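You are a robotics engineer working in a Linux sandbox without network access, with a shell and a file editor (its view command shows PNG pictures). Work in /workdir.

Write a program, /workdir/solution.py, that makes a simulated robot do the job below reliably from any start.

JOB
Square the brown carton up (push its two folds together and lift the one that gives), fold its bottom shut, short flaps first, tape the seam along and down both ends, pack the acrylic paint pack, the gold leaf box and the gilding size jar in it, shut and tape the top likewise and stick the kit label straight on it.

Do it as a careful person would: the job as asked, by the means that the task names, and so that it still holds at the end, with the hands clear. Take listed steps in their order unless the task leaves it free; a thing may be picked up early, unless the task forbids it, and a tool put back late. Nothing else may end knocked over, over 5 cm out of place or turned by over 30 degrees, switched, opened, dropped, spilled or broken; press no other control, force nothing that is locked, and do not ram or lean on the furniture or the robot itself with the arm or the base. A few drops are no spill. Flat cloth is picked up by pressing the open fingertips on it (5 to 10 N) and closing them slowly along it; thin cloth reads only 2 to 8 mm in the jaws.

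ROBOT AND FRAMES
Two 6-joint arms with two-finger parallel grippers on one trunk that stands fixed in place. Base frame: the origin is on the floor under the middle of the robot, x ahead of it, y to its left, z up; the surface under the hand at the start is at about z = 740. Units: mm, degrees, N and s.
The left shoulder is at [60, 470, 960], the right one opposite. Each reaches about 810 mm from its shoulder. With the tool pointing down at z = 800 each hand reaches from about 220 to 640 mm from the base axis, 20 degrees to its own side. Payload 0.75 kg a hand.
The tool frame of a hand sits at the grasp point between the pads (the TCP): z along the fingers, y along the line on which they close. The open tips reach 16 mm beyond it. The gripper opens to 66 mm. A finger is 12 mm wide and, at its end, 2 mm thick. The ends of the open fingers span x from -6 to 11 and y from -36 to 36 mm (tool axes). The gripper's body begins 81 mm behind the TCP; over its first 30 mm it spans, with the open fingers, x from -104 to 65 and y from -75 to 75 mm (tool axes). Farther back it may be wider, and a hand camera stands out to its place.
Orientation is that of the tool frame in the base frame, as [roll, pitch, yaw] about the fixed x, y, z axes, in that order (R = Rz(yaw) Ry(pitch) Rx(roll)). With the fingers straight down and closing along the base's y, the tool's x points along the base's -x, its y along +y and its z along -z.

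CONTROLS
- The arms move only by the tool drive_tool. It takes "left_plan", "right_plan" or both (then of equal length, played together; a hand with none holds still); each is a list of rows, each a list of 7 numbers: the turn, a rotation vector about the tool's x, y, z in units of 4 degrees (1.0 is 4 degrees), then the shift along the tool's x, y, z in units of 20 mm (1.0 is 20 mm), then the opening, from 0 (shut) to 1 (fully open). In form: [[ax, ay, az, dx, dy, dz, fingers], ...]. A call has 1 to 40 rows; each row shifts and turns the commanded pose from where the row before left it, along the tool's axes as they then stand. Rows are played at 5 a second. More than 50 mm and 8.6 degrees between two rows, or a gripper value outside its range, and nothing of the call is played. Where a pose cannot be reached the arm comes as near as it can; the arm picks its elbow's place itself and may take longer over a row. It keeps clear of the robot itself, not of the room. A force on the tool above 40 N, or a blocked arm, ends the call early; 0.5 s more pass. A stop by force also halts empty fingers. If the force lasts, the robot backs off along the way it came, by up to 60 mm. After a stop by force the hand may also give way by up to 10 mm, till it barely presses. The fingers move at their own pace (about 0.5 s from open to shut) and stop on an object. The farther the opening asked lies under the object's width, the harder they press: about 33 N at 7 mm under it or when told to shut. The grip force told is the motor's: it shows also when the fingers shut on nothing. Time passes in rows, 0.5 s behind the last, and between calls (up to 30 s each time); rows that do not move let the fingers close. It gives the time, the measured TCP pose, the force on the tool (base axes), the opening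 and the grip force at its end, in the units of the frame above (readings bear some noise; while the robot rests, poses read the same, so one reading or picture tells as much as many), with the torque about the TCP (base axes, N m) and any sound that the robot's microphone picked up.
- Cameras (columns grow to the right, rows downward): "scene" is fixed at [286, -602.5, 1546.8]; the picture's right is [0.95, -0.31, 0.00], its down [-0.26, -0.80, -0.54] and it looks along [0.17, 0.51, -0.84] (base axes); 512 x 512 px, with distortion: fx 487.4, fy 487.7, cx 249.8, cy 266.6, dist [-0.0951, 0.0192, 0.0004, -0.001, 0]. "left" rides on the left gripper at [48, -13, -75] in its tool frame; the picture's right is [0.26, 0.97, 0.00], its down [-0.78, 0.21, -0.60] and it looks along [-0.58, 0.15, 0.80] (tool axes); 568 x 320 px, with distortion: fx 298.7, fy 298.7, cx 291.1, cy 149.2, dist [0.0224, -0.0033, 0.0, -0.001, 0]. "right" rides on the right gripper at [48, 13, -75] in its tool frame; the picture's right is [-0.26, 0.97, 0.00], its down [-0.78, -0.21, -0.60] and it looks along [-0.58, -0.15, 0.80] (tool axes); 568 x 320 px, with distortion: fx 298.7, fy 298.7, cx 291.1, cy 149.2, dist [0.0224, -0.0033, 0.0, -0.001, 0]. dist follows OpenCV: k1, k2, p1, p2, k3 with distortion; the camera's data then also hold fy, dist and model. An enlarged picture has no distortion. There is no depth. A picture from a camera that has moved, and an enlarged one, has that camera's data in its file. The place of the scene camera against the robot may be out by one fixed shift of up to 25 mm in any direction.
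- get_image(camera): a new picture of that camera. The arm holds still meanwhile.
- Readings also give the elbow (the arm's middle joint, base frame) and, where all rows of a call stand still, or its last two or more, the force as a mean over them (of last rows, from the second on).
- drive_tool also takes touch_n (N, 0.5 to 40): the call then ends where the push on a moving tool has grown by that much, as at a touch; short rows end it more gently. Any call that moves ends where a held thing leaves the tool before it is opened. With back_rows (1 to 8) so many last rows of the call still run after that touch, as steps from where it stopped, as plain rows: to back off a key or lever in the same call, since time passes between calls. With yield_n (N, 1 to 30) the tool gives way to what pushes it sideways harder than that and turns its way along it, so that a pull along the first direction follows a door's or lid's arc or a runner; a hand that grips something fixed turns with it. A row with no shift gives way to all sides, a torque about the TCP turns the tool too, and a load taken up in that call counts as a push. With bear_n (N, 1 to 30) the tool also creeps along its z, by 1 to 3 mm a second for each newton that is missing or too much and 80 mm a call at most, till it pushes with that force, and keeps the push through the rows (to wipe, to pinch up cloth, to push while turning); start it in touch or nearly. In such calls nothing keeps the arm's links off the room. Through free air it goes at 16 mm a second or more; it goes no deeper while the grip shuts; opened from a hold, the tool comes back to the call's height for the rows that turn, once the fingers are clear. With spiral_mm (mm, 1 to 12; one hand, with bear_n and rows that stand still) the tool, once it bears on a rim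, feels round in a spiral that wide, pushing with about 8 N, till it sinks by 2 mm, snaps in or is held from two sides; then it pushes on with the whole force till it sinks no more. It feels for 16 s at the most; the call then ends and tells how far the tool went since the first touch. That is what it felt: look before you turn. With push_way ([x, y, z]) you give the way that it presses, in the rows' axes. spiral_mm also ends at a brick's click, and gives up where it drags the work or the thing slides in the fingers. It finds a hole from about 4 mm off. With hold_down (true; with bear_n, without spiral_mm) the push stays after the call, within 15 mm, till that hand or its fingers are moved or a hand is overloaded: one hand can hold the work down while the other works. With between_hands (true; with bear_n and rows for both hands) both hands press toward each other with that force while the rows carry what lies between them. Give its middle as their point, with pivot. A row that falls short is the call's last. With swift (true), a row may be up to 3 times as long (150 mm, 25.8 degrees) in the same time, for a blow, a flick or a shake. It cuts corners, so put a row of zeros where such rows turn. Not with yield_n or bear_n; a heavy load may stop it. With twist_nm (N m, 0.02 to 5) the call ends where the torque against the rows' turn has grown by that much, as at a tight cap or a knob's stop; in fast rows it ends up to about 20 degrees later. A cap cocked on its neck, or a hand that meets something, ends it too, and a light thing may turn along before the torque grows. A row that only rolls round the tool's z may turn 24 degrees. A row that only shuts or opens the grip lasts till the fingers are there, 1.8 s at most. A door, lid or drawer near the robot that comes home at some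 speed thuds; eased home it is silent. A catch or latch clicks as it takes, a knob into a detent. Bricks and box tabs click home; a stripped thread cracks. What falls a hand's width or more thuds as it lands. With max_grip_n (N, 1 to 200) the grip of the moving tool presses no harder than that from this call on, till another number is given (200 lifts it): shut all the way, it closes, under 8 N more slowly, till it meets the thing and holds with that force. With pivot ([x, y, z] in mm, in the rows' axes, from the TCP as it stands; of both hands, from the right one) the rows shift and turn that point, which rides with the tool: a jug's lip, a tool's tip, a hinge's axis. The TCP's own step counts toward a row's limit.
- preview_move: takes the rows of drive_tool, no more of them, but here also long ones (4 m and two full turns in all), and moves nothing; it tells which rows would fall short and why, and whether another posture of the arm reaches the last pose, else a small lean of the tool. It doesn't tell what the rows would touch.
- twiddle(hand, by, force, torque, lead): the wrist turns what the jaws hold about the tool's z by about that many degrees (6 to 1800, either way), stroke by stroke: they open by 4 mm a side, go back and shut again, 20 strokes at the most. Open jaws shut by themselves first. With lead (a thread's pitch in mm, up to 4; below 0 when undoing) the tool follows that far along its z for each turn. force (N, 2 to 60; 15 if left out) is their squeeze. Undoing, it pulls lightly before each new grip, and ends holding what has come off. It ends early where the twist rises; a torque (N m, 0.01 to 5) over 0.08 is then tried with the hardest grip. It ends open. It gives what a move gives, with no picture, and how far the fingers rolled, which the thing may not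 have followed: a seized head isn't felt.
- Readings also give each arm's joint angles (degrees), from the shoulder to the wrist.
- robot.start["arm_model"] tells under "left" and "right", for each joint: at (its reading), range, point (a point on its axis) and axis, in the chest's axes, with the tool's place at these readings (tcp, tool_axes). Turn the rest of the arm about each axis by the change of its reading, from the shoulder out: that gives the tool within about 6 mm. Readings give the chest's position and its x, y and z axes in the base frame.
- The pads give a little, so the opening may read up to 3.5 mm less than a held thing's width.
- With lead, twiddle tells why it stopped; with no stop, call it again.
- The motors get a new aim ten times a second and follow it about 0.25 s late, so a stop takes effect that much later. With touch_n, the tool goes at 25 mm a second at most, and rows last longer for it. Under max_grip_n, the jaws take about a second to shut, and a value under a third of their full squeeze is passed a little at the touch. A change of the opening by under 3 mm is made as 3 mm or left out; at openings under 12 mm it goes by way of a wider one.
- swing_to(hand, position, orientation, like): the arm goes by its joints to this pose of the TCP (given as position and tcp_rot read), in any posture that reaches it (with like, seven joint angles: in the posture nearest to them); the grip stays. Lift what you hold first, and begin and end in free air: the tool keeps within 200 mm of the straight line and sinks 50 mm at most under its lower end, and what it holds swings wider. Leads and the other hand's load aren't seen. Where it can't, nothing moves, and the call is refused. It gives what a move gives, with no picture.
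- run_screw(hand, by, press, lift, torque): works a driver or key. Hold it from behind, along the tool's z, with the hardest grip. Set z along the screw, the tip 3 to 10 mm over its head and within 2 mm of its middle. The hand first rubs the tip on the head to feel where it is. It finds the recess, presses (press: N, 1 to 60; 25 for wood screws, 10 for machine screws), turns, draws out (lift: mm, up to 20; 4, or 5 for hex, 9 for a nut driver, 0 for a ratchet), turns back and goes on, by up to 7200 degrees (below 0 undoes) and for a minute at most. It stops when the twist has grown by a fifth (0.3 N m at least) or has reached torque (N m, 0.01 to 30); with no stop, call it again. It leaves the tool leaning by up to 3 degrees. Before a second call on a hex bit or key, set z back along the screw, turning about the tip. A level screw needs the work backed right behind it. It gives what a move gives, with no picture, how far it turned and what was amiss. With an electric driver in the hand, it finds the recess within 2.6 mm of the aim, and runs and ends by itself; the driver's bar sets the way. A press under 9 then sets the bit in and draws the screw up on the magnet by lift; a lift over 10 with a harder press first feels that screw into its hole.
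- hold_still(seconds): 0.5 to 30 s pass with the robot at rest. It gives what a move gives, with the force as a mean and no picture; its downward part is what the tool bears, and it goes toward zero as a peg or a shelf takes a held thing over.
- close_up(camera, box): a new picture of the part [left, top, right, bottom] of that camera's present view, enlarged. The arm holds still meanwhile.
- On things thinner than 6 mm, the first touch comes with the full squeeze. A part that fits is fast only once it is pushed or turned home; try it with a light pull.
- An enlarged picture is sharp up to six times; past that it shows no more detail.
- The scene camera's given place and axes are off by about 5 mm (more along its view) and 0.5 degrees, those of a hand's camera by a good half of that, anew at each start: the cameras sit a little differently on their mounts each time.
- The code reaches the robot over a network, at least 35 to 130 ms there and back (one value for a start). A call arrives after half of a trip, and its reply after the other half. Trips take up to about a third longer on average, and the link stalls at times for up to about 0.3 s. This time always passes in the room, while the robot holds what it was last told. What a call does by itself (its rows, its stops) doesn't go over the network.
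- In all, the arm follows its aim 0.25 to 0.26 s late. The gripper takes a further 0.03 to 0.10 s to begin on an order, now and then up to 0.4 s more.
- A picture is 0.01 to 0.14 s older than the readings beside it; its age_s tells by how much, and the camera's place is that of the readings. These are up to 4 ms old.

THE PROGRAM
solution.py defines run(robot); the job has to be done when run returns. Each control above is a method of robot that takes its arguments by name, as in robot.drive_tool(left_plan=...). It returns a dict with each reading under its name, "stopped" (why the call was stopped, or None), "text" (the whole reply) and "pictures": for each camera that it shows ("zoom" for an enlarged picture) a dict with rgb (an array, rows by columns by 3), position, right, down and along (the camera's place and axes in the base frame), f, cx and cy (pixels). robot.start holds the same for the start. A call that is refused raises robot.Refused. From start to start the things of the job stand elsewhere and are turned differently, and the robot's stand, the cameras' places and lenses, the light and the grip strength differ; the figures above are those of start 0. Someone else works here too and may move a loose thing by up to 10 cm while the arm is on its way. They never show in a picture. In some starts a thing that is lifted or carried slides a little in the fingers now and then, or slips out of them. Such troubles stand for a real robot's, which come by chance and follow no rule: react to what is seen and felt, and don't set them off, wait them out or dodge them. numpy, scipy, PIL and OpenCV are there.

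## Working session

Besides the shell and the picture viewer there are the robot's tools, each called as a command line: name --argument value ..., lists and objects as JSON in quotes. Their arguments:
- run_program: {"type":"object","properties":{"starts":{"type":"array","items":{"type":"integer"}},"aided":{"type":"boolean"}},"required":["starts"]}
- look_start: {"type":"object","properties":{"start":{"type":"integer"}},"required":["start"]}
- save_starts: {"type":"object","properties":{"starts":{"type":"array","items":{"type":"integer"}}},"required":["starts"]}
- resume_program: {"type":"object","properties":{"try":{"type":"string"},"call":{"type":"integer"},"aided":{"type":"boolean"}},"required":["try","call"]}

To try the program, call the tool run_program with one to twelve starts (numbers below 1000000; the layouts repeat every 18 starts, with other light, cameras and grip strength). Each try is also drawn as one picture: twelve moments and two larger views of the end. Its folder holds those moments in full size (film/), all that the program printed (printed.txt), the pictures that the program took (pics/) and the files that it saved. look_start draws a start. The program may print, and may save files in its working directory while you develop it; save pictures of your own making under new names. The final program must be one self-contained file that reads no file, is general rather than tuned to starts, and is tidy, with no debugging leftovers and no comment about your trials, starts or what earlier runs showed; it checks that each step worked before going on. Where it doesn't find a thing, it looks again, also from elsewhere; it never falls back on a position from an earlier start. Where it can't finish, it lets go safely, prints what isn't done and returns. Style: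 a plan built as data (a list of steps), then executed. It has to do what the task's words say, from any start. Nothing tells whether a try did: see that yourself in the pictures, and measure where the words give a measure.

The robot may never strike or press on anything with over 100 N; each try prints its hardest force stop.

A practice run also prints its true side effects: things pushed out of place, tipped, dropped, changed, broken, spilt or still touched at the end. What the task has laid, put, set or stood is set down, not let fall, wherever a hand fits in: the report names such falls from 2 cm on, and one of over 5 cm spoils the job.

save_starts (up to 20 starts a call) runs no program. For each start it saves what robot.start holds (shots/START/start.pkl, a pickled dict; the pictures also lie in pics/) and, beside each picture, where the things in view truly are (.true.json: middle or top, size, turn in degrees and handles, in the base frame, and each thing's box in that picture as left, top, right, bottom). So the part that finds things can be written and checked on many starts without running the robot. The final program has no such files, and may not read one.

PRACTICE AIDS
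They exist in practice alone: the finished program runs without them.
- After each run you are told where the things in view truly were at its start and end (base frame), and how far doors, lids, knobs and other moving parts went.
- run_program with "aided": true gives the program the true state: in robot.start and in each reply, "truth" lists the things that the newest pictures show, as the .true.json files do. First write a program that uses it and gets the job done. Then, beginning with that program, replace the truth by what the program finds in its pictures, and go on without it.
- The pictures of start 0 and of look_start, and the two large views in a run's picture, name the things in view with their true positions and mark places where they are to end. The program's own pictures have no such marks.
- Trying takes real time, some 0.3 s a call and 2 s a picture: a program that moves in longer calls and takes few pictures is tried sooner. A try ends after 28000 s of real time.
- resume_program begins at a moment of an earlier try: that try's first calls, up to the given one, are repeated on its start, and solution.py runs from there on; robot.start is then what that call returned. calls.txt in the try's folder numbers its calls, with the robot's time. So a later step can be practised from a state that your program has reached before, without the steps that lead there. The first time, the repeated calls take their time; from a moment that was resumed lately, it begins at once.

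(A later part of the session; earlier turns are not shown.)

```bash
cd /workdir; cat src/s4_1pic.py; cat /tmp/t1.py; cat src/off.py; cat /tmp/st.sh
```

```text
# ---------------------------------------------------------------------------- pictures

# Ranges of warmth (red over blue), greenness and lightness: logarithms, less the table's.
COLOURS = {"table": ((-1, .2), (-.11, .11), (-1.1, .35)),
           "card": ((.66, 4), (-.15, .7), (-1.7, 2)),
           "green": ((-1, .8), (.11, 2), (-3, 2)),
           "glossy": ((-1, 4), (-2, 2), (-5, 4)),
           "pale": ((-1, .72), (-.12, .12), (-.6, 3)),
           "white": ((-1, .56), (-.12, .12), (-.1, 3)),
           "red": ((.4, 4), (-2, -.2), (-3, 2)),
           "orange": ((1.2, 4), (-.2, 2), (-3, 2))}
COLOUR_BLUR = np.float32((.12, .06, .2))
TONES = np.array([(1, 0, -1), (-.5, 1, -.5), (0, 1, 0)], np.float32)


def tones_of(rgb):
    """Warmth, greenness and lightness; a red that is cut off is estimated from green and blue."""
    logs = np.log(cv2.GaussianBlur(rgb.astype(np.float32), (0, 0), .8) + 6)
    red, green, blue = np.moveaxis(logs, -1, 0)
    red[:] = np.where(rgb[..., 0] < 250, red, np.maximum(red, green + .6 * (green - blue)))
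    return logs @ TONES.T


class Camera:
    def __init__(self, name, arm, shot):
        self.name, self.arm = name, arm
        self.error = np.zeros(6)        # shift and turn from where it is said to be
        self.mount = np.eye(4) if arm is None else invert(arm.hand(arm.read)) @ said_pose(shot)
        tones = tones_of(shot["rgb"]).reshape(-1, 3)
        lit = tones[tones[:, 2] > np.percentile(tones[:, 2], 30)]
        self.table_tone = np.median(lit[lit[:, 0] < np.percentile(lit[:, 0], 3) + .15], 0)


def said_pose(shot):
    pose = shift(*shot["position"])
    axes = np.transpose([shot["right"], shot["down"], shot["along"]])
    pose[:3, :3] = Rotation.from_matrix(axes).as_matrix()
    return pose


class Picture:
    """A picture without distortion, in which the robot's own body counts as hidden."""

    def __init__(self, camera, shot, body):
        self.camera, self.said = camera, said_pose(shot)
        self.read = camera.arm.read.copy() if camera.arm else None
        self.lens = np.array([(shot["f"], 0, shot["cx"]),
                              (0, shot.get("fy", shot["f"]), shot["cy"]), (0, 0, 1)])
        straighten = partial(cv2.undistort, cameraMatrix=self.lens,
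                             distCoeffs=vec(*shot.get("dist", [0] * 5)))
        self.tones = tones_of(straighten(shot["rgb"])) - camera.table_tone
        self.masks = {}
        shown = np.ones(self.tones.shape[:2], np.uint8)
        for x, y, z, radius in place_balls(invert(self.pose), body):
            if z > radius + 15:
                size = shot["f"] * (radius + 4 + z / 60) * math.hypot(x, y, z) / z ** 2
                cv2.circle(shown, self.pixels(vec(x, y, z)).round().astype(int), int(size), 0, -1)
        unlike_robot = ("table", "card", "green") + ("white",) * bool(camera.arm)
        coloured, gaudy = (sum(self.mask(colour) / 255 for colour in colours)
                           for colours in (unlike_robot, ("red", "orange")))
        shown |= (coloured > .5) & (self.tones[..., 2] > -.8) | (gaudy > .9)
        shown = cv2.morphologyEx(shown, cv2.MORPH_CLOSE, np.ones((5, 5), np.uint8))
        shown &= straighten(np.full_like(shown, 255)) // 255
        self.shown = 255 * cv2.erode(shown, np.ones((5, 5), np.uint8), borderValue=0)

    @property
    def pose(self):
        arm = self.camera.arm
        said = arm.hand(self.read + arm.offsets) @ self.camera.mount if arm else self.said
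        return said @ nudge(self.camera.error)

    def pixels(self, points):
        """Where points, given in the camera's frame, show."""
        return (points / np.maximum(points[..., 2:], 1)) @ self.lens[:2].T

    def mask(self, colour):
        """For each pixel, from 0 to 255, how surely it has that colour."""
        if colour not in self.masks:
            low, high = np.float32(COLOURS[colour]).T
            within = np.minimum(self.tones - low, high - self.tones) / COLOUR_BLUR
            most = 255 if colour == "table" else 255 - self.mask("table")
            self.masks[colour] = np.rint(np.clip(.5 + within.min(-1), 0, 1) * most).astype(np.uint8)
        return self.masks[colour]

    def sample(self, layer, points):
        """Values of a layer at rows of points, given in the camera's frame; a mask's are from 0 to 1."""
        values = cv2.remap(layer, self.pixels(points).astype(np.float32), None, cv2.INTER_LINEAR)
        return values / np.float32(255) if layer.dtype == np.uint8 else values

    def values(self, layer, points):
        """A layer's value at each of the points; NaN where it is hidden."""
        rows = place(invert(self.pose), points.reshape(-1, 3)).reshape(len(points), -1, 3)
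        shown = (self.sample(self.shown, rows) > .9) & (rows[..., 2] > 20)
        return np.where(shown, self.sample(layer, rows), np.nan).reshape(points.shape[:-1])

    def shares(self, colour, points):
        return self.values(self.mask(colour), points)

    def warmth(self, points):
        return self.values(self.tones[..., 0].copy(), points)

    def find_edges(self, colour, points, normals, reach):
        """Along each normal: how far away the colour ends, if it ends there, and if that shows."""
        def line(offsets):
            return points[:, None] + offsets[..., None] * normals[:, None]

        steps, window = np.linspace(-reach, reach, 41), np.linspace(-4, 4, 17)
        pixel = points[:, 2:] / self.lens[0, 0]
        shown = self.sample(self.shown, line(steps))
        sure = self.sample(self.mask(colour), line(steps))
        offsets = steps[np.cumsum((sure - .5) * shown, 1).argmax(1)]
        for _ in range(2):
            near = line(offsets[:, None] + pixel * window)
            tones = self.sample(self.tones, near) * (1, 1.5, .3)
            outer = tones[:, -3:].mean(1)
            step = tones[:, :3].mean(1) - outer
            mix = np.einsum("nij,nj->ni", tones - outer[:, None], step / (step ** 2).sum(1)[:, None].clip(1e-3))
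            offsets = offsets + (mix.clip(0, 1).mean(1) - .5) * 8.5 * pixel[:, 0]
        sure = self.sample(self.mask(colour), near)
        found = (sure[:, :4].mean(1) - sure[:, -4:].mean(1) > .4) & (self.sample(self.shown, near).min(1) > .9)
        return offsets, found, shown[:, 20] > .9


# ---------------------------------------------------------------------------- outlines

SURE, PLAIN = .62, .76      # share of an outline that must match, and that leaves no need to look on
ENDLESS_TABLE = box_between((-5e3, -5e3, TABLE - 20), (5e3, 5e3, TABLE), "table")
# The surround for a thing whose colours stand out against any background.
BACKDROP = [Box(shift(*side * axis), np.full(3, 15e3), "table") for axis in np.eye(3) for side in (2e4, -2e4)]


def stretched(box):
    """The matrix that stretches the unit box to this one."""
    return box.pose * np.r_[box.half, 1]


@cache
def unit_prism(is_round):
    """Face normals, and first and last points of the edges, of the unit box or cylinder."""
    sides = 24 if is_round else 4
    angles = np.arange(sides) * 360 / sides
    ring = np.c_[cos(angles), sin(angles), np.zeros(sides)]
    corners = place(rot_z(180 / sides), ring) / cos(180 / sides)
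    following = np.roll(corners, 1, 0)
    return (np.vstack([ring, Z, -Z]), np.vstack([corners + Z, corners - Z, corners - Z]),
            np.vstack([following + Z, following - Z, corners + Z]))


def first_hits(boxes, eye, points):
    """For the rays from the eye through the points: the box met first (or -1), and how far on."""
    depths = []
    for box in boxes:
        faces, inward = unit_prism(box.is_round)[0], invert(stretched(box))
        start = place(inward, eye)
        rates = (place(inward, points) - start) @ faces.T + 1e-12
        crossings = (1 - faces @ start) / rates
        enter = np.where(rates < 0, crossings, -np.inf).max(1)
        leave = np.where(rates > 0, crossings, np.inf).min(1)
        depths.append(np.where((enter < leave) & (enter > 0), enter, np.inf))
    return np.where(np.isfinite(np.min(depths, 0)), np.argmin(depths, 0), -1), np.min(depths, 0)


class Outline(NamedTuple):
    """Spots at which a colour ends, each fixed on one of the boxes."""
    owners: np.ndarray
    spots: np.ndarray
    normals: np.ndarray
    colours: np.ndarray

    def on(self, boxes):
        frames = np.array([stretched(box) for box in boxes])[self.owners]
        return np.einsum("nij,nj->ni", frames[:, :3, :3], self.spots) + origin(frames)

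    def only(self, keep):
        return Outline(*(column[keep] for column in self))


def outline_of(boxes, eye, width, others, spacing=8):
    """The outline as seen from the eye, where the colour and its surround are `width` wide.

    Only the table among the other boxes counts as a surround, and no other colour may lie behind.
    """
    columns = []
    for index, box in enumerate(boxes):
        _, firsts, lasts = unit_prism(box.is_round)
        runs = (lasts - firsts) * box.half
        counts = np.round(np.linalg.norm(runs, axis=1) / spacing + .4 * box.is_round).astype(int)
        edges = np.repeat(np.arange(len(runs)), counts)
        shares = (np.arange(len(edges)) - (np.cumsum(counts) - counts)[edges] + .5) / counts[edges]
        spots = firsts[edges] + shares[:, None] * (lasts - firsts)[edges]
        points = place(stretched(box), spots)
        normals = unit(np.cross(runs[edges] @ box.pose[:3, :3].T, points - eye))
        normals *= np.sign(((points - origin(box.pose)) * normals).sum(1))[:, None]
        columns.append((np.full(len(edges), index), spots, normals, np.full(len(edges), box.colour)))
    outline = Outline(*map(np.concatenate, zip(*columns)))
    outline = outline.only(outline.colours != "")
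    colours = np.array([box.colour for box in boxes + others] + [""])
    for offset in (.3, -.5, width / 2, width, -width / 2):
        hits, depths = first_hits(boxes + others, eye, outline.on(boxes) + offset * outline.normals)
        own, same = (hits >= 0) & (hits < len(boxes)), colours[hits] == outline.colours
        surround = (colours[hits] == "table") | own & ~same & (depths > .97)
        outline = outline.only(own & same if offset < 0 else surround)
    behind, _ = first_hits(others, eye, outline.on(boxes) - width / 2 * outline.normals)
    return outline.only(np.isin(colours[len(boxes):][behind], ("", "table")))


class Fit(NamedTuple):
    values: np.ndarray
    matched: int        # spots of the outline that were found where they should be
    shown: int          # spots that were in view
    doubt: float        # of the first two values

    @property
    def share(self):
        return (self.matched + 2) / (self.shown + 4)

    @property
    def score(self):
        return 2 * self.matched - self.shown

    @property
    def sure(self):
        return self.share > SURE and self.doubt < 2.2

    @property
    def plain(self):
        return self.share > PLAIN and self.doubt < 1.3


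def fit(pictures, sketch, spread, reaches, others):
    """Values for which the boxes of `sketch(values)` match their outlines in the pictures.

    `spread` says how far each value may be expected to lie from zero.
    """
    free, values = np.flatnonzero(spread), np.zeros(len(spread))
    for reach in reaches:
        trials = []
        for change in [*np.eye(len(spread))[free] * .1, 0]:
            trials.append((sketch(values + change), [invert(picture.pose) for picture in pictures]))
        boxes = trials[-1][0]
        slopes, offsets, shown = [np.zeros((0, len(free)))], [[]], 0
        for i, picture in enumerate(pictures):
            outline = outline_of(boxes, origin(picture.pose), max(reach, 4), others)
            for colour in set(outline.colours):
                own = outline.only(outline.colours == colour)
                points = np.array([place(views[i], own.on(varied)) for varied, views in trials])
                normals = own.normals @ picture.pose[:3, :3]
                offset, found, visible = picture.find_edges(colour, points[-1], normals, reach)
                slopes.append(((points[:-1] - points[-1]) * normals).sum(-1).T[found] * 10)
                offsets.append(offset[found])
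                shown += visible.sum()
        slopes, offsets = np.vstack(slopes), np.concatenate(offsets)
        step, misses = np.zeros(len(free)), offsets
        for scale in np.geomspace(reach, max(reach / 4, 1), 8):
            weights = 1 / (1 + (misses / scale) ** 2) ** 2 / max(reach, 3) ** 2
            doubts = np.linalg.inv((slopes.T * weights) @ slopes + np.diag(spread[free] ** -2.0))
            step = doubts @ ((slopes.T * weights) @ offsets - values[free] / spread[free] ** 2)
            misses = offsets - slopes @ step
        values[free] += step
    return Fit(values, int((np.abs(misses) < 3).sum()), int(shown),
               math.sqrt(np.linalg.norm(doubts[:2, :2], 2)))


class Silhouette:
    """Where pictures show card or bare table round a point, in front of nothing but the table."""
    STEP = 6.0

    def __init__(self, pictures, point, radius, table, *others):
        xs, ys = (np.arange(8 - half, half - 8, self.STEP) for half in table.half[:2])
        self.grid = place(table.pose, np.stack(np.meshgrid(xs, ys, table.half[2]), -1)[:, :, 0])
        self.views = []
        for picture in pictures:
            eye = origin(picture.pose)
            card, bare = (picture.shares(colour, self.grid) > .8 for colour in ("card", "table"))
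            near = np.linalg.norm(np.cross(unit(self.grid - eye), point - eye), axis=-1) < radius
            counts = (card | bare) & near
            counts[counts] = first_hits([table, *others], eye, self.grid[counts])[0] == 0
            self.views.append((eye, counts, card[counts]))

    def misfit(self, boxes):
        """The area, in square mm, in which boxes of card disagree with it; slivers do not count."""
        area = 0
        for eye, counts, card in self.views:
            wrong = np.zeros(counts.shape, np.uint8)
            wrong[counts] = (first_hits(boxes, eye, self.grid[counts])[0] >= 0) != card
            area += cv2.erode(wrong, np.ones((3, 3), np.uint8)).sum() * self.STEP ** 2
        return area


def search(pictures, boxes, others, low, high, turns, grain, count=4):
    """The likeliest motions along the table that bring the boxes onto their outlines.

    The first box's middle is tried between `low` and `high`, turned by up to `turns` either way.
    """
    pivot = origin(boxes[0].pose)
    spots = np.stack(np.meshgrid(*(np.arange(a, b + 1, grain) for a, b in zip(low, high)), pivot[2:]), -1)
    spots = spots.reshape(-1, 3)
    spots = spots[gaps(as_balls(spots[:, None]), [box for box in others if box.colour != "table"]) > 12]
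    patches = spots[:, None] + grain * np.array([NOWHERE, X, -X, Y, -Y])
    shares = np.array([picture.shares(boxes[0].colour, patches) for picture in pictures])
    visible = np.isfinite(shares).any(-1)
    likely = ((shares > .5).sum(-1) > 1).sum(0) > visible.sum(0) * .5
    spots, visible = spots[likely], visible[:, likely]
    if not len(spots):
        return []
    radius = max(np.linalg.norm(box.dots(1e3)[:, :2] - pivot[:2], axis=1).max() for box in boxes)
    angles = np.linspace(-turns, turns, 1 + 2 * math.ceil(math.radians(turns) * radius / grain))
    cells, scores = np.unique(spots // 150, axis=0, return_inverse=True)[1], np.zeros((len(angles), len(spots)))
    for (i, angle), cell in itertools.product(enumerate(angles), set(cells)):
        group = spots[cells == cell]
        turned = [box.moved(shift(*group.mean(0)) @ rot_z(angle) @ shift(*-pivot)) for box in boxes]
        contrasts = [np.zeros((len(group), 0))]
        for picture in itertools.compress(pictures, visible[:, cells == cell].any(1)):
            outline = outline_of(turned, origin(picture.pose), 2 * grain, [ENDLESS_TABLE], 2 * grain)
            for colour in set(outline.colours):
                own = outline.only(outline.colours == colour)
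                points = own.on(turned) + (group - group.mean(0))[:, None]
                contrasts.append(picture.shares(colour, points - grain * own.normals)
                                 - picture.shares(colour, points + grain * own.normals))
        contrasts = np.hstack(contrasts)
        scores[i, cells == cell] = np.nansum(contrasts, 1) / (np.isfinite(contrasts).sum(1) + 15)
    motions = []
    while len(motions) < count and scores.max() > .15:
        i, j = np.unravel_index(scores.argmax(), scores.shape)
        motions.append(shift(*spots[j]) @ rot_z(angles[i]) @ shift(*-pivot))
        scores[np.ix_(np.abs(angles - angles[i]) < 25, np.linalg.norm(spots - spots[j], axis=1) < 3 * grain)] = 0
    return motions


exec(open('/workdir/src/off.py').read())
for run,ck,xy,rs in (('110_start135',1,(330,347),((85,86),(88,89),(554,555),(556,557),(558,559),(562,563),(564,567))),('110_start146',1,(295,472),((101,102),(104,105))),('110_start131',10,(340,517),((395,396),(398,399),(584,585),(586,587),(588,590)))):
    E,pics,S=replay(run,ck)
    box=E.scene.items[1]; box.pose=shift(*xy,TABLE)
    for rng in rs:
        P=pics(*rng)
        if not P: continue
        s=E.sight([box],P); print(run,'  sight',rng,[p.camera.name[0] for p in P],s.fit.matched,s.fit.shown,round(s.fit.doubt,1),origin(s.thing.pose).round(1),round(heading(s.thing.pose),1),s.fit.sure,s.fit.plain)
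"""offline vision helpers"""
import sys,glob,copy
for f in ['s1_geom.py','s2_arm.py','s3_world.py']+sorted(glob.glob('/workdir/src/s4_*.py'))+['dev_common.py']: exec(compile(open(f if f[0]=='/' else '/workdir/src/'+f).read(),f,'exec'))
class Fake:
    class Refused(Exception): pass
    def __init__(s,start): s.start=start
def load(run,calibrated=False):
    D=pickle.load(open(glob.glob(f'/workdir/runs/{run}*/rec.pkl')[0],'rb')); rig=Rig(Fake(D['start'])); E=Eyes(rig,Scene())
    cams={'scene':E.fixed,**{a.name:c for a,c in E.hands.items()}}; P=[]
    def setcal(v):
        rows=v[12:].reshape(5,6).copy(); E.fixed.error=rows[0]
        for i,(a,c) in enumerate(E.hands.items()): a.offsets,c.error=rows[1+i],rows[3+i]
    for r in D['rec']:
        if r['tag'] not in('start','first','cal'): setcal(D['values'])
        c=cams[r['cam']]
        if c.arm: c.arm.read=r['read']
        p=Picture(c,r['shot'],r['body']); p.tag=r['tag']; p.shot=r['shot']; P.append(p)
    if not calibrated: setcal(D['values']*0)
    E.setcal=setcal
    return E,P,D
def sheet(ims,cols,name='a'):
    w=max(i.shape[1] for i in ims); rows=[]
    for i in range(0,len(ims),cols):
        r=ims[i:i+cols]; c=np.zeros((max(x.shape[0] for x in r),w*cols,3),np.uint8)
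        for j,x in enumerate(r): c[:x.shape[0],j*w:j*w+x.shape[1]]=x
        rows.append(c)
    cv2.imwrite(f'/workdir/v/{name}.jpg',np.vstack(rows),[1,90])
def free_camera(p,boxes):
    """the picture's own camera correction against the boxes"""
    keep=p.camera.error.copy()
    def sk(v): p.camera.error=keep+v; return boxes
    r=fit([p],sk,vec(30,30,30,5,5,5),(25,14,8,5,3,3),ROBOT_BOXES); sk(r.values); pose=p.pose; p.camera.error=keep
    return pose,r
def dec(v):
    if isinstance(v,tuple) and v and isinstance(v[0],str) and v[0]=='@': return globals()[v[1]](**{k:dec(x) for k,x in v[2].items() if v[1]=='Box' or k in globals()[v[1]].__dataclass_fields__})
    if isinstance(v,list): return [dec(x) for x in v]
    return v
def replay(run,ck=1):
    """eyes with the checkpoint's state, and a loader for recorded pictures"""
    d=f'/workdir/runs/{run}'; rig=Rig(Fake(pickle.load(open(d+'/start.pkl','rb')))); E=Eyes(rig,Scene()); S=pickle.load(open(f'{d}/ck{ck:02d}.pkl','rb'))
    for a in rig.arms: a.offsets=S['arms'][a.name]['offsets']
    for k,v in S['scene'].items(): setattr(E.scene,k,dec(v))
    cams={'scene':E.fixed,**{a.name:c for a,c in E.hands.items()}}
    for c,v in zip(cams.values(),S['cams']): c.error,c.mount,c.table_tone=v
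    def pics(lo,hi):
        out=[]
        for f in sorted(glob.glob(d+'/p[0-9]*.pkl')):
            n=int(f[-8:-4])
            if lo<=n<=hi:
                r=pickle.load(open(f,'rb')); c=cams[r['cam']]
                if c.arm: c.arm.read=r['read']
                p=Picture(c,r['shot'],r['body']); p.shot=r['shot']; p.n=n; out.append(p)
        return out
    return E,pics,S
#!/bin/bash
# st.sh RUN step-regex : compact log of the steps whose header matches
awk -v p="^== ($2) " '/^==/{on=($0 ~ p)} on' /workdir/runs/$1/log.txt | grep -v "heard: rip$\|confirm True\|${X:-zzzz}" | awk '/^             true/{ if (last ~ /find|confirm|update/ && T) print; last=""; next } {last=$0; print}' T=$T | sed 's/  */ /g; s/\. / /g; s/\.\]/]/g; s/\[ /[/g; s/ \]/]/g; s/, real [0-9]*//' | cut -c1-${W:-150}
```

```bash
cd /workdir; T=1 W=190 /tmp/st.sh 112_start1025 '16|17' | head -90; ls runs/112_start1025 | grep -v '^p[0-9]' | head -50
```

```text
== 16 draw it over for taping (call 644, t 1270)
 659 take l [228 64 884] e[0.4 -3.3 0.1] r0.4 F[-3 6 2] w2.4 | r [451 -91 883] e[-1.5 -3.4 -0.7] r0.9 F[-7 -4 4] w2.4
 661 move l [253 -138 900] e[-0.5 -0.4 6.3] r1.1 F[-4 16 -3] w2.4 | r [486 -185 893] e[-1 -2.4 -0.8] r0.6 F[-14 -5 -1] w2.4
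 664 find None [168/185 d0.7 n11 p3] up [370.7 -155.9 792.2] az 123.5 tilt 0 sh 93 fl [-8 5 -7 -35] [90 90 90 90]
 true up [370.4 -156.9 792.3] az 124.1 tilt 0 sh 92 fl [-8 -30 -8 -37] [0 90 90 90]
== 17 fold the short top flaps (call 667, t 1320)
 681 fold l [321 -104 818] e[0.9 2.5 1.5] r1.0 F[6 -16 -3] w0.0 | r [398 -226 812] e[1.5 -4.2 -4.2] r0.7 F[-5 -1 2] w0.0
 683 find None [116/128 d0.8 n16 p3] up [336.7 -99.4 792.2] az 119.8 tilt 0 sh 93 fl [-8 76 -9 -25] [90 90 90 90]
 true up [336.4 -100.1 792.3] az 120.3 tilt 0 sh 92 fl [-8 -30 -8 -29] [90 90 90 90]
!! Setback at 'fold the short top flaps': it has not worked
 true up [338.1 -101.9 792.3] az 120.3 tilt 0 sh 92 fl [-8 -30 -8 -29] [90 90 90 90]
 688 away r [446 -299 985] e[1.1 -2.2 -2.5] r0.4 F[-8 0 -3] w12.6
 689 away l [270 -38 989] e[-3.1 -0.8 -3.6] r1.3 F[3 -10 0] w11.6
 689 find None [130/137 d0.8 n1 p3] up [336.6 -99.2 792.2] az 119.7 tilt 0 sh 93 fl [-8 76 -8 -26] [90 90 90 90]
 true up [336.3 -100.1 792.3] az 120.3 tilt 0 sh 92 fl [-8 -30 -8 -29] [90 90 90 0]
== 16 draw it over for taping (call 692, t 1386)
 706 take l [219 -71 896] e[-2.5 -2.6 1.9] r0.7 F[-3 10 2] w2.6 | r [450 -130 892] e[-1.4 0.4 -2] r0.4 F[2 0 2] w2.4
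 707 move l [253 -136 900] e[-0.4 1.3 6.3] r0.8 F[-5 17 -2] w2.4 | r [485 -183 894] e[-1.2 -0.1 0.3] r0.5 F[-15 -4 -1] w2.4
 710 find None [165/181 d0.7 n1 p3] up [371.8 -161.4 792.2] az 123.6 tilt 0 sh 93 fl [-8 76 -6 -28] [90 90 90 90]
 true up [371.7 -162.6 792.3] az 124.2 tilt 0 sh 92 fl [-8 -30 -7 -29] [90 90 0 90]
 713 find None [164/181 d0.7 n1 p3] up [371.7 -161.3 792.2] az 123.6 tilt 0 sh 93 fl [-8 76 -6 -29] [90 90 90 90]
 true up [371.7 -162.6 792.3] az 124.2 tilt 0 sh 92 fl [-8 -30 -7 -29] [90 90 0 90]
== 17 fold the short top flaps (call 716, t 1424)
 716 find None [164/182 d0.7 n1 p3] up [371.7 -161.3 792.2] az 123.6 tilt 0 sh 93 fl [-7 76 -6 -28] [90 90 90 90]
 true up [371.7 -162.6 792.3] az 124.2 tilt 0 sh 92 fl [-8 -30 -7 -29] [90 90 0 90]
 731 fold l [323 -109 818] e[1.6 2.9 1.5] r1.4 F[6 -17 -3] w0.0 | r [400 -231 812] e[2.3 -3.2 -4.7] r0.5 F[0 1 3] w0.0
 733 find None [116/126 d0.7 n16 p3] up [337.9 -102.9 792.2] az 120.0 tilt 0 sh 93 fl [-8 76 -9 -25] [90 90 90 90]
 true up [337.7 -103.4 792.3] az 120.4 tilt 0 sh 92 fl [-8 -30 -7 -29] [90 90 90 90]
!! Setback at 'fold the short top flaps': it has not worked
 true up [339.4 -105.2 792.3] az 120.4 tilt 0 sh 92 fl [-8 -30 -7 -29] [90 90 90 90]
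 738 away r [444 -300 984] e[-2.2 2.2 -2.6] r0.6 F[-8 0 -2] w12.8
 739 away l [274 -43 988] e[-0.7 -0.3 -4.4] r0.6 F[3 -9 -1] w12.1
 739 find None [133/140 d0.7 n1 p3] up [337.8 -102.6 792.2] az 119.9 tilt 0 sh 93 fl [-8 76 -7 -25] [90 90 90 90]
 true up [337.7 -103.5 792.3] az 120.4 tilt 0 sh 92 fl [-8 -30 -7 -29] [90 90 90 0]
== 16 draw it over for taping (call 742, t 1484)
 756 take l [221 -70 896] e[-2.4 1.7 2] r0.4 F[-4 10 1] w2.4 | r [456 -137 895] e[3.4 -3.3 0.9] r0.5 F[10 2 3] w2.4
 757 move l [251 -136 897] e[-2.5 1.2 3.5] r0.5 F[-5 18 -1] w2.4 | r [489 -188 895] e[2.6 -4.9 1.3] r0.6 F[-14 -4 0] w2.4
 762 find None [170/184 d0.7 n1 p3] up [370.9 -159.9 792.2] az 124.9 tilt 0 sh 93 fl [-8 76 -6 -28] [90 90 90 90]
 true up [370.7 -161.1 792.6] az 125.4 tilt 0 sh 92 fl [-8 -30 -7 -29] [90 90 0 90]
 765 find None [170/185 d0.7 n1 p3] up [370.9 -159.9 792.2] az 124.9 tilt 0 sh 93 fl [-8 76 -6 -28] [90 90 90 90]
 true up [370.7 -161.1 792.6] az 125.4 tilt 0 sh 92 fl [-8 -30 -7 -29] [90 90 0 90]
== 17 fold the short top flaps (call 768, t 1522)
 768 find None [169/185 d0.7 n1 p3] up [370.9 -159.9 792.2] az 124.9 tilt 0 sh 93 fl [-8 76 -6 -28] [90 90 90 90]
 true up [370.7 -161.1 792.6] az 125.4 tilt 0 sh 92 fl [-8 -30 -7 -29] [90 90 0 90]
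 785 fold l [321 -110 819] e[1.8 1.3 2.8] r1.2 F[6 -14 -4] w0.0 | r [402 -228 813] e[4 -3.1 -3.7] r0.6 F[1 1 3] w0.0
 787 find None [118/132 d0.7 n16 p3] up [335.5 -103.3 792.2] az 121.1 tilt 0 sh 93 fl [-8 76 -8 -24] [90 90 90 90]
 true up [335.3 -104.1 792.6] az 121.6 tilt 0 sh 92 fl [-8 -30 -7 -29] [90 90 90 90]
!! Setback at 'fold the short top flaps': it has not worked
 true up [337 -105.9 792.6] az 121.6 tilt 0 sh 92 fl [-8 -30 -7 -29] [90 90 90 90]
 792 away r [449 -301 986] e[0.2 -1.9 -0.9] r0.4 F[-10 -1 -2] w12.1
 793 away l [269 -43 991] e[-1.4 1.3 -2.1] r0.7 F[4 -10 0] w12.2
 793 find None [135/141 d0.7 n1 p3] up [335.5 -103.3 792.2] az 121.0 tilt 0 sh 93 fl [-8 76 -7 -25] [90 90 90 90]
 true up [335.3 -104.1 792.6] az 121.6 tilt 0 sh 92 fl [-8 -30 -7 -29] [90 90 90 90]
== 16 draw it over for taping (call 796, t 1584)
 810 take l [222 -74 895] e[1.1 0.5 1.2] r0.3 F[-2 8 1] w2.4 | r [453 -133 896] e[2.1 -1.5 2.4] r0.4 F[-1 -3 3] w2.4
 811 move l [254 -137 898] e[0.2 0.7 4.1] r0.4 F[-5 18 -2] w2.4 | r [488 -183 897] e[1.4 -0.6 2.8] r0.7 F[-13 -4 0] w2.4
 816 find None [162/179 d0.7 n1 p3] up [371.4 -159.3 792.2] az 123.9 tilt 0 sh 93 fl [-8 76 -7 -28] [90 90 90 90]
 true up [371.4 -160.4 792.8] az 124.5 tilt 0 sh 93 fl [-8 -30 -7 -29] [90 90 0 90]
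 819 find None [164/178 d0.7 n1 p3] up [371.3 -159.3 792.2] az 123.9 tilt 0 sh 93 fl [-8 76 -7 -28] [90 90 90 90]
 true up [371.4 -160.4 792.8] az 124.5 tilt 0 sh 93 fl [-8 -30 -7 -29] [90 90 0 90]
== 17 fold the short top flaps (call 822, t 1624)
 822 find None [165/180 d0.7 n1 p3] up [371.3 -159.2 792.2] az 123.9 tilt 0 sh 93 fl [-8 76 -7 -28] [90 90 90 90]
 true up [371.4 -160.4 792.8] az 124.5 tilt 0 sh 93 fl [-8 -30 -7 -29] [90 90 0 90]
 839 fold l [323 -107 819] e[2.3 3.3 2.1] r0.9 F[6 -15 -3] w0.0 | r [399 -228 813] e[1.3 -3.2 -3.8] r0.5 F[0 0 3] w0.0
 841 find None [117/129 d0.7 n16 p3] up [336.8 -101.9 792.2] az 120.1 tilt 0 sh 93 fl [-9 76 -9 -25] [90 90 90 90]
 true up [336.8 -102.8 792.7] az 120.6 tilt 0 sh 93 fl [-8 -30 -7 -29] [90 90 90 90]
!! Setback at 'fold the short top flaps': it has not worked
 true up [338.5 -104.7 792.7] az 120.5 tilt 0 sh 93 fl [-8 -30 -7 -29] [90 90 90 90]
 846 away r [446 -298 988] e[-0.4 1.9 0.8] r0.4 F[-10 0 -2] w12.1
 847 away l [271 -42 990] e[-2.2 -0.1 -2.7] r0.6 F[4 -10 0] w12.9
 847 find None [133/139 d0.7 n1 p3] up [336.8 -101.8 792.2] az 120.0 tilt 0 sh 93 fl [-8 76 -8 -26] [90 90 90 90]
 true up [336.8 -102.9 792.7] az 120.5 tilt 0 sh 93 fl [-8 -30 -7 -29] [90 90 90 0]
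== 16 draw it over for taping (call 850, t 1686)
 862 take l [223 -70 895] e[0.5 1.1 1.4] r0.2 F[-4 12 2] w2.4 | r [451 -131 897] e[-0.6 1.1 3.2] r0.2 F[10 3 3] w2.4
 863 move l [253 -134 898] e[-0.6 2.9 3.6] r0.6 F[-4 18 -2] w2.4 | r [486 -178 898] e[-0.5 4.6 3.7] r0.6 F[-13 -4 1] w2.4
 868 find None [161/177 d0.7 n1 p3] up [371.6 -158.9 792.2] az 124.2 tilt 0 sh 93 fl [-8 76 -6 -30] [90 90 90 90]
 true up [371.4 -159.9 792.7] az 124.7 tilt 0 sh 93 fl [-8 -30 -7 -30] [90 90 0 90]
 871 find None [164/177 d0.7 n1 p3] up [371.6 -159 792.2] az 124.2 tilt 0 sh 93 fl [-8 76 -6 -30] [90 90 90 90]
 true up [371.4 -159.9 792.7] az 124.7 tilt 0 sh 93 fl [-8 -30 -7 -30] [90 90 0 90]
== 17 fold the short top flaps (call 874, t 1719)
 874 find None [164/178 d0.7 n1 p3] up [371.5 -159 792.2] az 124.2 tilt 0 sh 93 fl [-8 76 -6 -30] [90 90 90 90]
 true up [371.4 -159.9 792.7] az 124.7 tilt 0 sh 93 fl [-8 -30 -7 -30] [90 90 0 90]
 891 fold l [324 -107 818] e[3.7 2.6 1.4] r1.2 F[6 -16 -3] w0.0 | r [399 -227 812] e[0.9 -2.1 -4.9] r0.5 F[-5 -2 3] w0.0
 893 find None [111/129 d0.7 n16 p3] up [336.9 -102.1 792.2] az 120.5 tilt 0 sh 93 fl [-8 76 -6 -25] [90 90 90 90]
 true up [336.6 -102.7 792.7] az 121.0 tilt 0 sh 93 fl [-8 -30 -7 -29] [90 90 90 90]
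!! Setback at 'fold the short top flaps': it has not worked
 true up [338.3 -104.5 792.7] az 120.9 tilt 0 sh 93 fl [-8 -30 -7 -29] [90 90 90 90]
 898 away r [449 -299 986] e[1.2 -0.1 -1.3] r0.7 F[-11 -1 -2] w11.7
 899 away l [274 -42 989] e[1.3 -0.7 -3.5] r0.2 F[4 -11 0] w12.1
 899 find None [134/140 d0.7 n1 p3] up [336.9 -101.9 792.2] az 120.3 tilt 0 sh 93 fl [-8 76 -7 -25] [90 90 90 90]
calls.txt
ck01.pkl
ck02.pkl
ck03.pkl
ck04.pkl
ck05.pkl
ck06.pkl
ck07.pkl
ck08.pkl
ck09.pkl
ck10.pkl
ck11.pkl
ck12.pkl
ck13.pkl
ck14.pkl
ck15.pkl
ck16.pkl
ck17.pkl
film
film.png
log.txt
look_0068_confirm.jpg
look_0075_confirm.jpg
look_0084_find.jpg
look_0090_confirm.jpg
look_0098_confirm.jpg
look_0105_find.jpg
look_0110_confirm.jpg
look_0118_confirm.jpg
look_0129_find.jpg
look_0133_confirm.jpg
look_0140_confirm.jpg
look_0151_find.jpg
look_0162_confirm.jpg
look_0170_confirm.jpg
look_0181_find.jpg
look_0188_confirm.jpg
look_0196_confirm.jpg
look_0206_find.jpg
look_0218_confirm.jpg
look_0226_confirm.jpg
look_0232_find.jpg
look_0240_confirm.jpg
look_0248_confirm.jpg
look_0256_update.jpg
look_0267_update.jpg
look_0281_find.jpg
look_0288_confirm.jpg
look_0296_confirm.jpg
look_0315_update.jpg
```

```bash
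cd /workdir; cat src/dev_log.py; cat src/dev_common.py; cat /tmp/pp.py; cat dev/sheet.py
```

```text
# ---- logging and checkpoints
import re
CFG = json.load(open('/workdir/src/cfg.json'))
STRENGTH={}; T0=time.time(); LOGF = open('log.txt','w'); NCALL=[0]; LAST={}; TRUTH={}
def log(*a): LOGF.write(' '.join(map(str,a))+'\n'); LOGF.flush()
_call=Rig.call
def call(self,control,**k):
    if NCALL[0]==CFG.get('calls'): NCALL[0]+=1; raise Enough()
    NCALL[0]+=1; r=_call(self,control,**k); LAST.update(r)
    for h in('left','right'): STRENGTH[h]=max(STRENGTH.get(h,0),r.get(h+'_grip_force',0))
    for t in r.get('truth') or []:
        if r.get('pictures'): TRUTH[t['name']]=FRESH[t['name']]=t
    for l in r['text'].split('\n'):
        if l.startswith('heard'): log('     ',l)
        elif control in('drive_tool','swing_to') and l.strip() and not re.match(r'(time|left|right|chest|truth|stops so)',l) and not r.get('stopped'): log('      TEXT',NCALL[0],l[:260])
    if r.get('stopped'): log('      STOP',r['stopped'])
    return r
Rig.call=call
def status(a):
    e=invert(a.target)@a.pose
    return f"{a.name[0]} {origin(a.pose).round().astype(int)} e{origin(a.pose)-origin(a.target)} r{np.linalg.norm(turn_of(e)):.1f} F{np.round(LAST.get(a.name+'_force',[0])).astype(int)} w{a.width:.1f}"+(f' q{a.joints.round().astype(int)} dq{(a.joints-a.row[:6]).round().astype(int)}' if CFG.get('q') else '')
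_play=Rig.play
def play(self,*legs,**o):
    if legs[0].name in CFG.get('split',[]) and len(legs[0].stretches)>CFG.get('chunk',1):
        k=CFG.get('chunk',1)
        for i in range(0,len(legs[0].stretches),k):
            play(self,*(l._replace(stretches=l.stretches[i:i+k]) for l in legs),**o)
        return
    try: _play(self,*legs,**o)
    finally:
        if legs[0].name not in CFG.get('mute',['near','leave','in','shut','open','above','up']): log(f"  {NCALL[0]:4d} {legs[0].name:8s}",' | '.join(status(l.arm) for l in legs))
    if legs[0].name in CFG.get('snap',[]) : snap(self,legs[0].name)
Rig.play=play
def snap(rig,tag):
    if 'zoom' in CFG and tag not in('carton','items'): r=rig.call('close_up',camera='scene',box=CFG['zoom']); im=r['pictures']['zoom']
    else: r=rig.call('get_image',camera='scene'); im=r['pictures']['scene']
    cv2.imwrite(f'snap_{NCALL[0]:04d}_{tag}.jpg',im['rgb'][...,::-1])
    if r.get('truth'):
        c=true_carton(r['truth'])
        if rig.right.load.weight==GUN_WEIGHT: log('       gun',true_roller(r['truth']))
        log('       true',*([[t['centre'],t.get('yaw'),t.get('tilt')] for t in r['truth'] if t['name'] in CFG['watch']] if 'watch' in CFG else [show(c) if c else None]))
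        for a in rig.arms:
            for t in r['truth']:
                if a.load.weight and t['name'] in CFG.get('watch',[]) and 'carton' not in t['name']: log('       in hand',place(invert(a.pose),place(GAUGE[0],t['centre'])))
    for h in CFG.get('hands',[]): cv2.imwrite(f'snap_{NCALL[0]:04d}_{tag}_{h}.jpg',rig.call('get_image',camera=h)['pictures'][h]['rgb'][...,::-1])
    return r
_swing=Rig.swing
def swing(self,arm,j):
    if np.abs(arm.joints[:3]-j[:3]).max()>.1 and abs(abs(j[4])-BENT)>.01: log('      swing',arm.name,arm.joints,j)
    r=_swing(self,arm,j)
    if not r: log('      REFUSED',NCALL[0],arm.name,arm.joints.round(),j.round(),origin(arm.pose).round(),origin(arm.hand(j)).round(),ROUTE[0])
    return r
_tr=Rig.take_route
def take_route(s,arm,*a):
    r=_tr(s,arm,*a)
    if not r: log('      STUCK',NCALL[0],arm.name,arm.joints.round(),arm.row[:6].round(),ROUTE[0])
    return r
Rig.take_route=take_route
ROUTE=['']; _fr=find_route
def find_route(a,g,f): r=_fr(a,g,f); ROUTE[0]=' '.join(str(x.round().astype(int)) for x in r); return r
Rig.swing=swing
def enc(v):
    if isinstance(v,(Carton,Thing)): return ('@',type(v).__name__,{k:enc(x) for k,x in v.__dict__.items()})
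    if isinstance(v,Box): return ('@','Box',v._asdict())
    if isinstance(v,list): return [enc(x) for x in v]
    return v
def dec(v):
    if isinstance(v,tuple) and v and isinstance(v[0],str) and v[0]=='@': return globals()[v[1]](**{k:dec(x) for k,x in v[2].items() if k!='spot'})
    if isinstance(v,list): return [dec(x) for x in v]
    return v
def cameras(E): return [E.fixed,*E.hands.values()]
def state(job):
    arms={a.name:{k:(v.__dict__ if k=='load' else v) for k,v in a.__dict__.items()} for a in job.rig.arms}
    return dict(n=NCALL[0],arms=arms,scene={k:enc(v) for k,v in job.scene.__dict__.items()},cams=[(c.error,c.mount,c.table_tone) for c in cameras(job.eyes)],truth=TRUTH,gauge=GAUGE[0])
def save_state(job,name): pickle.dump(state(job),open(name,'wb'))
def load_state(job,name):
    S=pickle.load(open(name,'rb')); NCALL[0]=S['n']; TRUTH.update(S['truth']); GAUGE[0]=S['gauge']
    for a in job.rig.arms:
        for k,v in S['arms'][a.name].items(): setattr(a,k,Load(**v) if k=='load' else v)
        if 'trimmed_at' not in S['arms'][a.name]: a.trimmed_at=a.row[:6].copy()
    for k,v in S['scene'].items(): setattr(job.scene,k,dec(v))
    for a,b in zip(job.scene.items,Scene().items): a.across=b.across
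    for c,v in zip(cameras(job.eyes),S['cams']): c.error,c.mount,c.table_tone=v
GAUGE=[np.eye(4)]; FRESH={}
def versus(thing):
    if thing.pose is None: return 'none'
    if isinstance(thing,Carton):
        t=true_carton(FRESH.values())
        if t is None: return show(thing)
        t=t.at(GAUGE[0]@t.pose); return show(thing)+'\n             true '+show(t)
    n={'tape gun':'red tape gun','label feeder':'kit label'}.get(thing.name,thing.name); c=origin(thing.boxes()[0].pose if n=='kit label' else thing.pose); s=f'{thing.name} {c[:2]} {heading(thing.pose):.0f}'
    t=FRESH.get(n)
    if t and n!='leaflet': s+=f" err {(c-place(GAUGE[0],t['centre']))[:2]} {wrap(heading(thing.pose)-t['yaw']-90*(n=='kit label')-heading(GAUGE[0]),180) if thing.turns else 0:.1f}"
    return s
FITS=[]; SHOTS=[]
_P=Picture.__init__
def _pinit(s,camera,shot,body):
    _P(s,camera,shot,body); s.shot=shot; s.n=NCALL[0]; SHOTS[:]=[shot]
    if CFG.get('rec'): pickle.dump(dict(cam=camera.name,shot=shot,body=body,read=s.read),open(f'p{NCALL[0]:04d}.pkl','wb'))
Picture.__init__=_pinit
_refine=Eyes.refine
def refine(s,thing,pictures,*a,**k):
    r=_refine(s,thing,pictures,*a,**k); FITS[:]=[f for f in FITS if f[1] is pictures]+[(r,pictures,s.surroundings(thing))]; return r
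Eyes.refine=refine
def spy(name):
    old=getattr(Eyes,name)
    def new(s,thing,*a,**k):
        FITS.clear(); FRESH.clear(); n=NCALL[0]; r='raised'
        try: r=old(s,thing,*a,**k); return r
        finally:
            if FITS:
                last=[f for f in FITS if f[1] is FITS[-1][1]]; b=max(last,key=lambda f:f[0].fit.score); f=b[0].fit
                log(f'    {n:4d} {name} {r} [{f.matched}/{f.shown} d{f.doubt:.1f} n{len(FITS)} p{len(b[1])}]',versus(thing))
                cv2.imwrite(f'look_{n:04d}_{name}.jpg',strip([draw(p,b[0].thing.boxes(),b[2]) for p in b[1][-4:]]))
    setattr(Eyes,name,new)
spy('find'); spy('confirm'); spy('update')
JOB=[]
_ji=Job.__init__
def ji(s,r): _ji(s,r); JOB.append(s)
Job.__init__=ji
def seam_frame(): return invert(top_of(JOB[0].scene.carton)@shift(z=CARD/2))
def true_roller(truth):
    for t in truth:
        if 'tape gun' in t['name']:
            f=lambda p: place(seam_frame(),place(GAUGE[0],p)); c,h=f(t['centre']),f(t['handles'][0])
            s2=azimuth((c-h)[[0,2]])+np.degrees(math.atan2(17.5,93)); r=c[[0,2]]+141*vec(cos(s2),sin(s2))-50*vec(sin(s2),-cos(s2))
            return f'true slant {s2:.0f} roller [{r[0]:.0f} {c[1]+1.5*(c[1]-h[1]):.0f} {r[1]:.0f}]'
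_ih=Eyes.in_hand
def in_hand(s,thing,arm,grip):
    FRESH.clear(); n=NCALL[0]; g=s.glance; P=[]; s.glance=lambda *a:(P.extend(g(*a)),P)[1]
    r=_ih(s,thing,arm,grip); del s.glance; F=seam_frame()
    log(f'    {n:4d} in_hand [{r.fit.matched}/{r.fit.shown} p{len(P)}]',r.fit.values,'nominal',place(F@arm.pose@invert(grip),ROLLER).round(),'seen',place(F@r.thing.pose,ROLLER).round(),true_roller(FRESH.values()))
    cv2.imwrite(f'look_{n:04d}_inhand.jpg',strip([draw(p,r.thing.boxes(),BACKDROP) for p in P]))
    return r
Eyes.in_hand=in_hand
def told(name):
    old=globals()[name]
    def new(job,*a): n=NCALL[0]; r=old(job,*a); log(f'    {n:4d} {name} {r} ({NCALL[0]-n} calls)'); cv2.imwrite(f'look_{n:04d}_{name}.jpg',SHOTS[-1]['rgb'][...,::-1]); return r
    globals()[name]=new
told('tape_shows'); told('item_shows'); told('label_skew')
_survey=Eyes.survey
def survey(s):
    _survey(s); FRESH.update(TRUTH); t=true_carton(TRUTH.values())
    if t: GAUGE[0]=s.scene.carton.pose@invert(tidy(t).pose)
    log('    edges',s.scene.near_edge,s.scene.left_edge,'gauge',place(GAUGE[0],(400,-100,740))-(400,-100,740),f'{heading(GAUGE[0]):.1f}','offs',*(a.offsets for a in s.rig.arms))
    for th in s.scene.things(): log('      ',versus(th).split('\n')[0])
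Eyes.survey=survey
_cal=Eyes.calibrate
def calibrate(s,*a): r=_cal(s,*a); f=_refine(s,r,a[1]).fit; log('    calibrated',f.matched,f.shown,len(a[1])); return r
Eyes.calibrate=calibrate
class Enough(Exception): pass
def run(robot):
    import traceback,builtins
    first=CFG.get('first',0)
    if CFG.get('from'): robot.start['pictures']=pickle.load(open(f"/workdir/runs/{CFG['from']}/start.pkl",'rb'))['pictures']
    pickle.dump(dict(robot.start),open('start.pkl','wb'))
    job=Job(robot); count=[0]
    if CFG.get('from'): load_state(job,f"/workdir/runs/{CFG['from']}/ck{first:02d}.pkl")
    def say(*a):
        log('!!',*a); builtins.print(*a)
        if 'Setback' in a[0]:
            if not isinstance(sys.exc_info()[1],Trouble): log(traceback.format_exc(limit=-4))
            snap(job.rig,'setback'); count[0]+=1
            if count[0]>CFG.get('setbacks',99): raise Enough()
    globals()['print']=say
    def wrapped(i,step):
        def do(job): log(f'== {i} {step.name} (call {NCALL[0]}, t {LAST.get("time",0):.0f}, real {time.time()-T0:.0f})'); step.do(job)
        def check(job):
            r=step.check(job)
            if r and not os.path.exists(f'ck{i+1:02d}.pkl'): save_state(job,f'ck{i+1:02d}.pkl')
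            return r
        return step._replace(do=do,check=check)
    try:
        plan=[wrapped(i,s) for i,s in enumerate(PLAN)][first:CFG.get('upto',99)]
        for step in work_through(job,plan): print('Not done:',step.name)
        if 'experiment' in globals(): experiment(job)
        log('end',NCALL[0],STRENGTH,f'real {time.time()-T0:.0f}'); save_state(job,'ck99.pkl')
    except Enough: log('enough')
    except Exception:
        log(traceback.format_exc(limit=-4)); snap(job.rig,'fail')


# ============================================================ development overlay
import json, glob, pickle, sys, types, time, os
np.set_printoptions(precision=1, suppress=True, linewidth=220)
EDGE = [225,320,225,225,280,270,275,287,260,295,293,230,295,215,287,277,297,260]
LEFT_EDGE = [445,450,495,495,450,550,500,500,480,420,500,370,380,445,370,400,500,480]
LEAF = [685,775,605,680,730,725,728,690,695,755,735,655,728,690,728,712,675,690]
HUB = [(478,-527,22),(554,-472,38),(495,-405,27),(466,-470,-12),(522,-499,11),(569,-372,23),(519,-466,17),(546,-341,3),(487,-438,13),(535,-567,-8),(532,-430,29),(461,-646,-1),(519,-550,12),(455,-503,10),(566,-594,2),(504,-558,13),(523,-476,7),(491,-488,-5)]
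CAL = {8:{'right':vec(-0.45,-0.49,0.79,0.71,-0.83,-1.02),'left':vec(-0.82,-0.12,0.14,2.3,0.44,1.24)},13:{'right':vec(-0.52,-0.89,1.04,0.73,-0.91,-0.36),'left':vec(0.55,0.19,-0.46,-3.3,2.12,1.6)}}
WALLS = ('front','right','back','left')
def kabsch(P,Q):
    a,b=P.mean(0),Q.mean(0); U,_,Vt=np.linalg.svd((Q-b).T@(P-a)); T=np.eye(4); T[:3,:3]=U@np.diag([1,1,np.linalg.det(U@Vt)])@Vt; T[:3,3]=b-T[:3,:3]@a
    return T
def true_carton(things, old=None):
    T={t['name']:t for t in things}; g=lambda n:T.get('brown carton'+n)
    an=[t['now'] if w!='back' else 180-t['now'] for w in WALLS[1:] if (t:=g(f' {w} wall'))]
    fl=np.array([[(g(f' {w} {e} flap') or {}).get('now',np.nan) for w in WALLS] for e in('bottom','top')],float)
    if old is not None: fl=np.where(np.isnan(fl),old.flaps,fl)
    c=Carton(np.eye(4),an[0] if an else (old.shear if old else FLAT),np.nan_to_num(fl)); pan=c.boxes(); P,Q=[],[]
    for i,w in enumerate(WALLS):
        for j,n in enumerate((f' {w} wall' if i else '',f' {w} bottom flap',f' {w} top flap')):
            if g(n): P.append(origin(pan[3*i+j].pose)); Q.append(g(n)['centre'])
    if len(P)<3 or np.linalg.svd(np.array(P)-np.mean(P,0))[1][1]<10: return None
    c.pose=kabsch(np.array(P),np.array(Q,float)); return c
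def tidy(c):
    if abs(c.pose[2,2])>.7:
        c=c.upright(); return replace(c,pose=shift(*origin(c.pose))@rot_z(heading(c.pose)))
    if c.pose[2,1]>0:
        b=c.base; return replace(Carton.lying(shift(*origin(b)[:2],TABLE)@rot_z(heading(b)),c.shear),flaps=c.flaps)
    return c
def foot(t): return shift(*t['centre'][:2],t['foot_top_z'][0])@rot_z(t['yaw'])
def layout_things(n):
    T={}
    for f in glob.glob(f'/workdir/shots/{n}/pics/*.true.json'):
        for t in json.load(open(f))['things']: T[t['name']]=t
    return T
def fill_scene(scene,n):
    T=layout_things(n); t=T.get('brown carton') or dict(centre=[505,-75],yaw=-128)
    scene.carton=Carton.lying(shift(*t['centre'][:2],TABLE)@rot_z(t['yaw']+90),FLAT)
    if 'brown carton' not in T and true_carton(T.values()): scene.carton=tidy(true_carton(T.values()))
    for it in scene.items: it.pose=foot(T[it.name])
    t=T['kit label']; scene.feeder.pose=shift(*t['centre'][:2],TABLE)@rot_z(t['yaw']+90)@shift(26)
    x,y,a=HUB[n]; scene.gun.pose=shift(x,y,TABLE+GUN_HEIGHT)@rot_z(a)@shift(*-ROLL)
    scene.near_edge,scene.left_edge=EDGE[n],LEFT_EDGE[n]; scene.unseen=[]
    scene.leaflet.pose=shift(LEAF[n],-175,TABLE)
def layout_of(start):
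    T={t['name']:t for t in start['truth']}; score=[]
    for n in range(18):
        L=layout_things(n); score.append(np.mean([np.linalg.norm(vec(*L[k]['centre'])-T[k]['centre']) for k in T if k in L and 'centre' in T[k]]))
    return int(np.argmin(score))
def show(c):
    if abs(c.pose[2,2])>.7:
        c=c.upright(); return f"up {origin(c.pose)} az {heading(c.pose):.1f} tilt {np.degrees(np.arccos(min(1,c.pose[2,2]))):.0f} sh {c.shear:.0f} fl {c.flaps[0].round()} {c.flaps[1].round()}"
    return f"ly {origin(c.pose)} x {c.pose[:3,0]*100} z {c.pose[:3,2]*100} sh {c.shear:.0f} fl {np.abs(c.flaps).max(1).round()}"

def draw(p,boxes,others,scale=1.):
    im=cv2.undistort(p.shot['rgb'],p.lens,vec(*p.shot.get('dist',[0]*5)))[...,::-1].copy(); im[p.shown<.5,0]=np.minimum(im[p.shown<.5,0],200)+40
    im=cv2.resize(im,None,fx=scale,fy=scale,interpolation=cv2.INTER_CUBIC)
    o=outline_of(boxes,origin(p.pose),4,others); pts=place(invert(p.pose),o.on(boxes)); n=o.normals@p.pose[:3,:3]
    for c in set(o.colours):
        k=o.colours==c; off,found,vis=p.find_edges(c,pts[k],n[k],4)
        for uv,a,f,v in zip(p.pixels(pts[k]),off,found,vis):
            if v: cv2.circle(im,tuple((((uv+.5)*scale-.5)*16).round().astype(int).tolist()),24,(0,255,0) if f and abs(a)<3 else (0,255,255) if f else (0,0,255),-1,cv2.LINE_AA,4)
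    return im
def strip(ims,h=320): return np.hstack([cv2.resize(i,(int(i.shape[1]*h/i.shape[0]),h),interpolation=cv2.INTER_AREA) for i in ims])
import sys,pickle,cv2,glob,os
run,lo,hi=sys.argv[1],int(sys.argv[2]),int(sys.argv[3]); out=[]
os.makedirs('/tmp/pp',exist_ok=True)
for f in sorted(glob.glob(f'/workdir/runs/{run}/p0*.pkl')):
    n=int(f[-8:-4])
    if lo<=n<=hi:
        d=pickle.load(open(f,'rb')); g=f'/tmp/pp/{n}_{d["cam"]}.jpg'; cv2.imwrite(g,d['shot']['rgb'][...,::-1]); out.append(g)
print(' '.join(out))
#!/usr/bin/env python3
"""sheet.py out cols cellw files... : contact sheet"""
import sys,cv2,numpy as np,os
out,cols,w=sys.argv[1],int(sys.argv[2]),int(sys.argv[3]); fs=sys.argv[4:]
ims=[]
for f in fs:
    im=cv2.imread(f); s=w/im.shape[1]; im=cv2.resize(im,None,fx=s,fy=s,interpolation=cv2.INTER_AREA if s<1 else cv2.INTER_CUBIC)
    cv2.putText(im,os.path.basename(f)[:-4],(4,14),0,0.5,(0,255,255),1); ims.append(im)
rows=[]
for i in range(0,len(ims),cols):
    r=ims[i:i+cols]; h=max(x.shape[0] for x in r); c=np.zeros((h,w*cols,3),np.uint8)
    for j,x in enumerate(r): c[:x.shape[0],j*w:j*w+min(w,x.shape[1])]=x[:,:w]
    rows.append(c)
cv2.imwrite('/workdir/v/'+out+'.jpg',np.vstack(rows),[1,90])
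```

```bash
cd /workdir; ls runs/112_start1025/look_06[4-9]* runs/112_start1025/look_07[01]*; python dev/sheet.py a 1 1450 runs/112_start1025/look_0664_find.jpg runs/112_start1025/look_0683_find.jpg runs/112_start1025/look_0710_find.jpg
```

```text
runs/112_start1025/look_0640_find.jpg
runs/112_start1025/look_0642_item_shows.jpg
runs/112_start1025/look_0647_confirm.jpg
runs/112_start1025/look_0655_confirm.jpg
runs/112_start1025/look_0664_find.jpg
runs/112_start1025/look_0669_confirm.jpg
runs/112_start1025/look_0677_confirm.jpg
runs/112_start1025/look_0683_find.jpg
runs/112_start1025/look_0689_find.jpg
runs/112_start1025/look_0694_confirm.jpg
runs/112_start1025/look_0702_confirm.jpg
runs/112_start1025/look_0710_find.jpg
runs/112_start1025/look_0713_find.jpg
runs/112_start1025/look_0716_find.jpg
```

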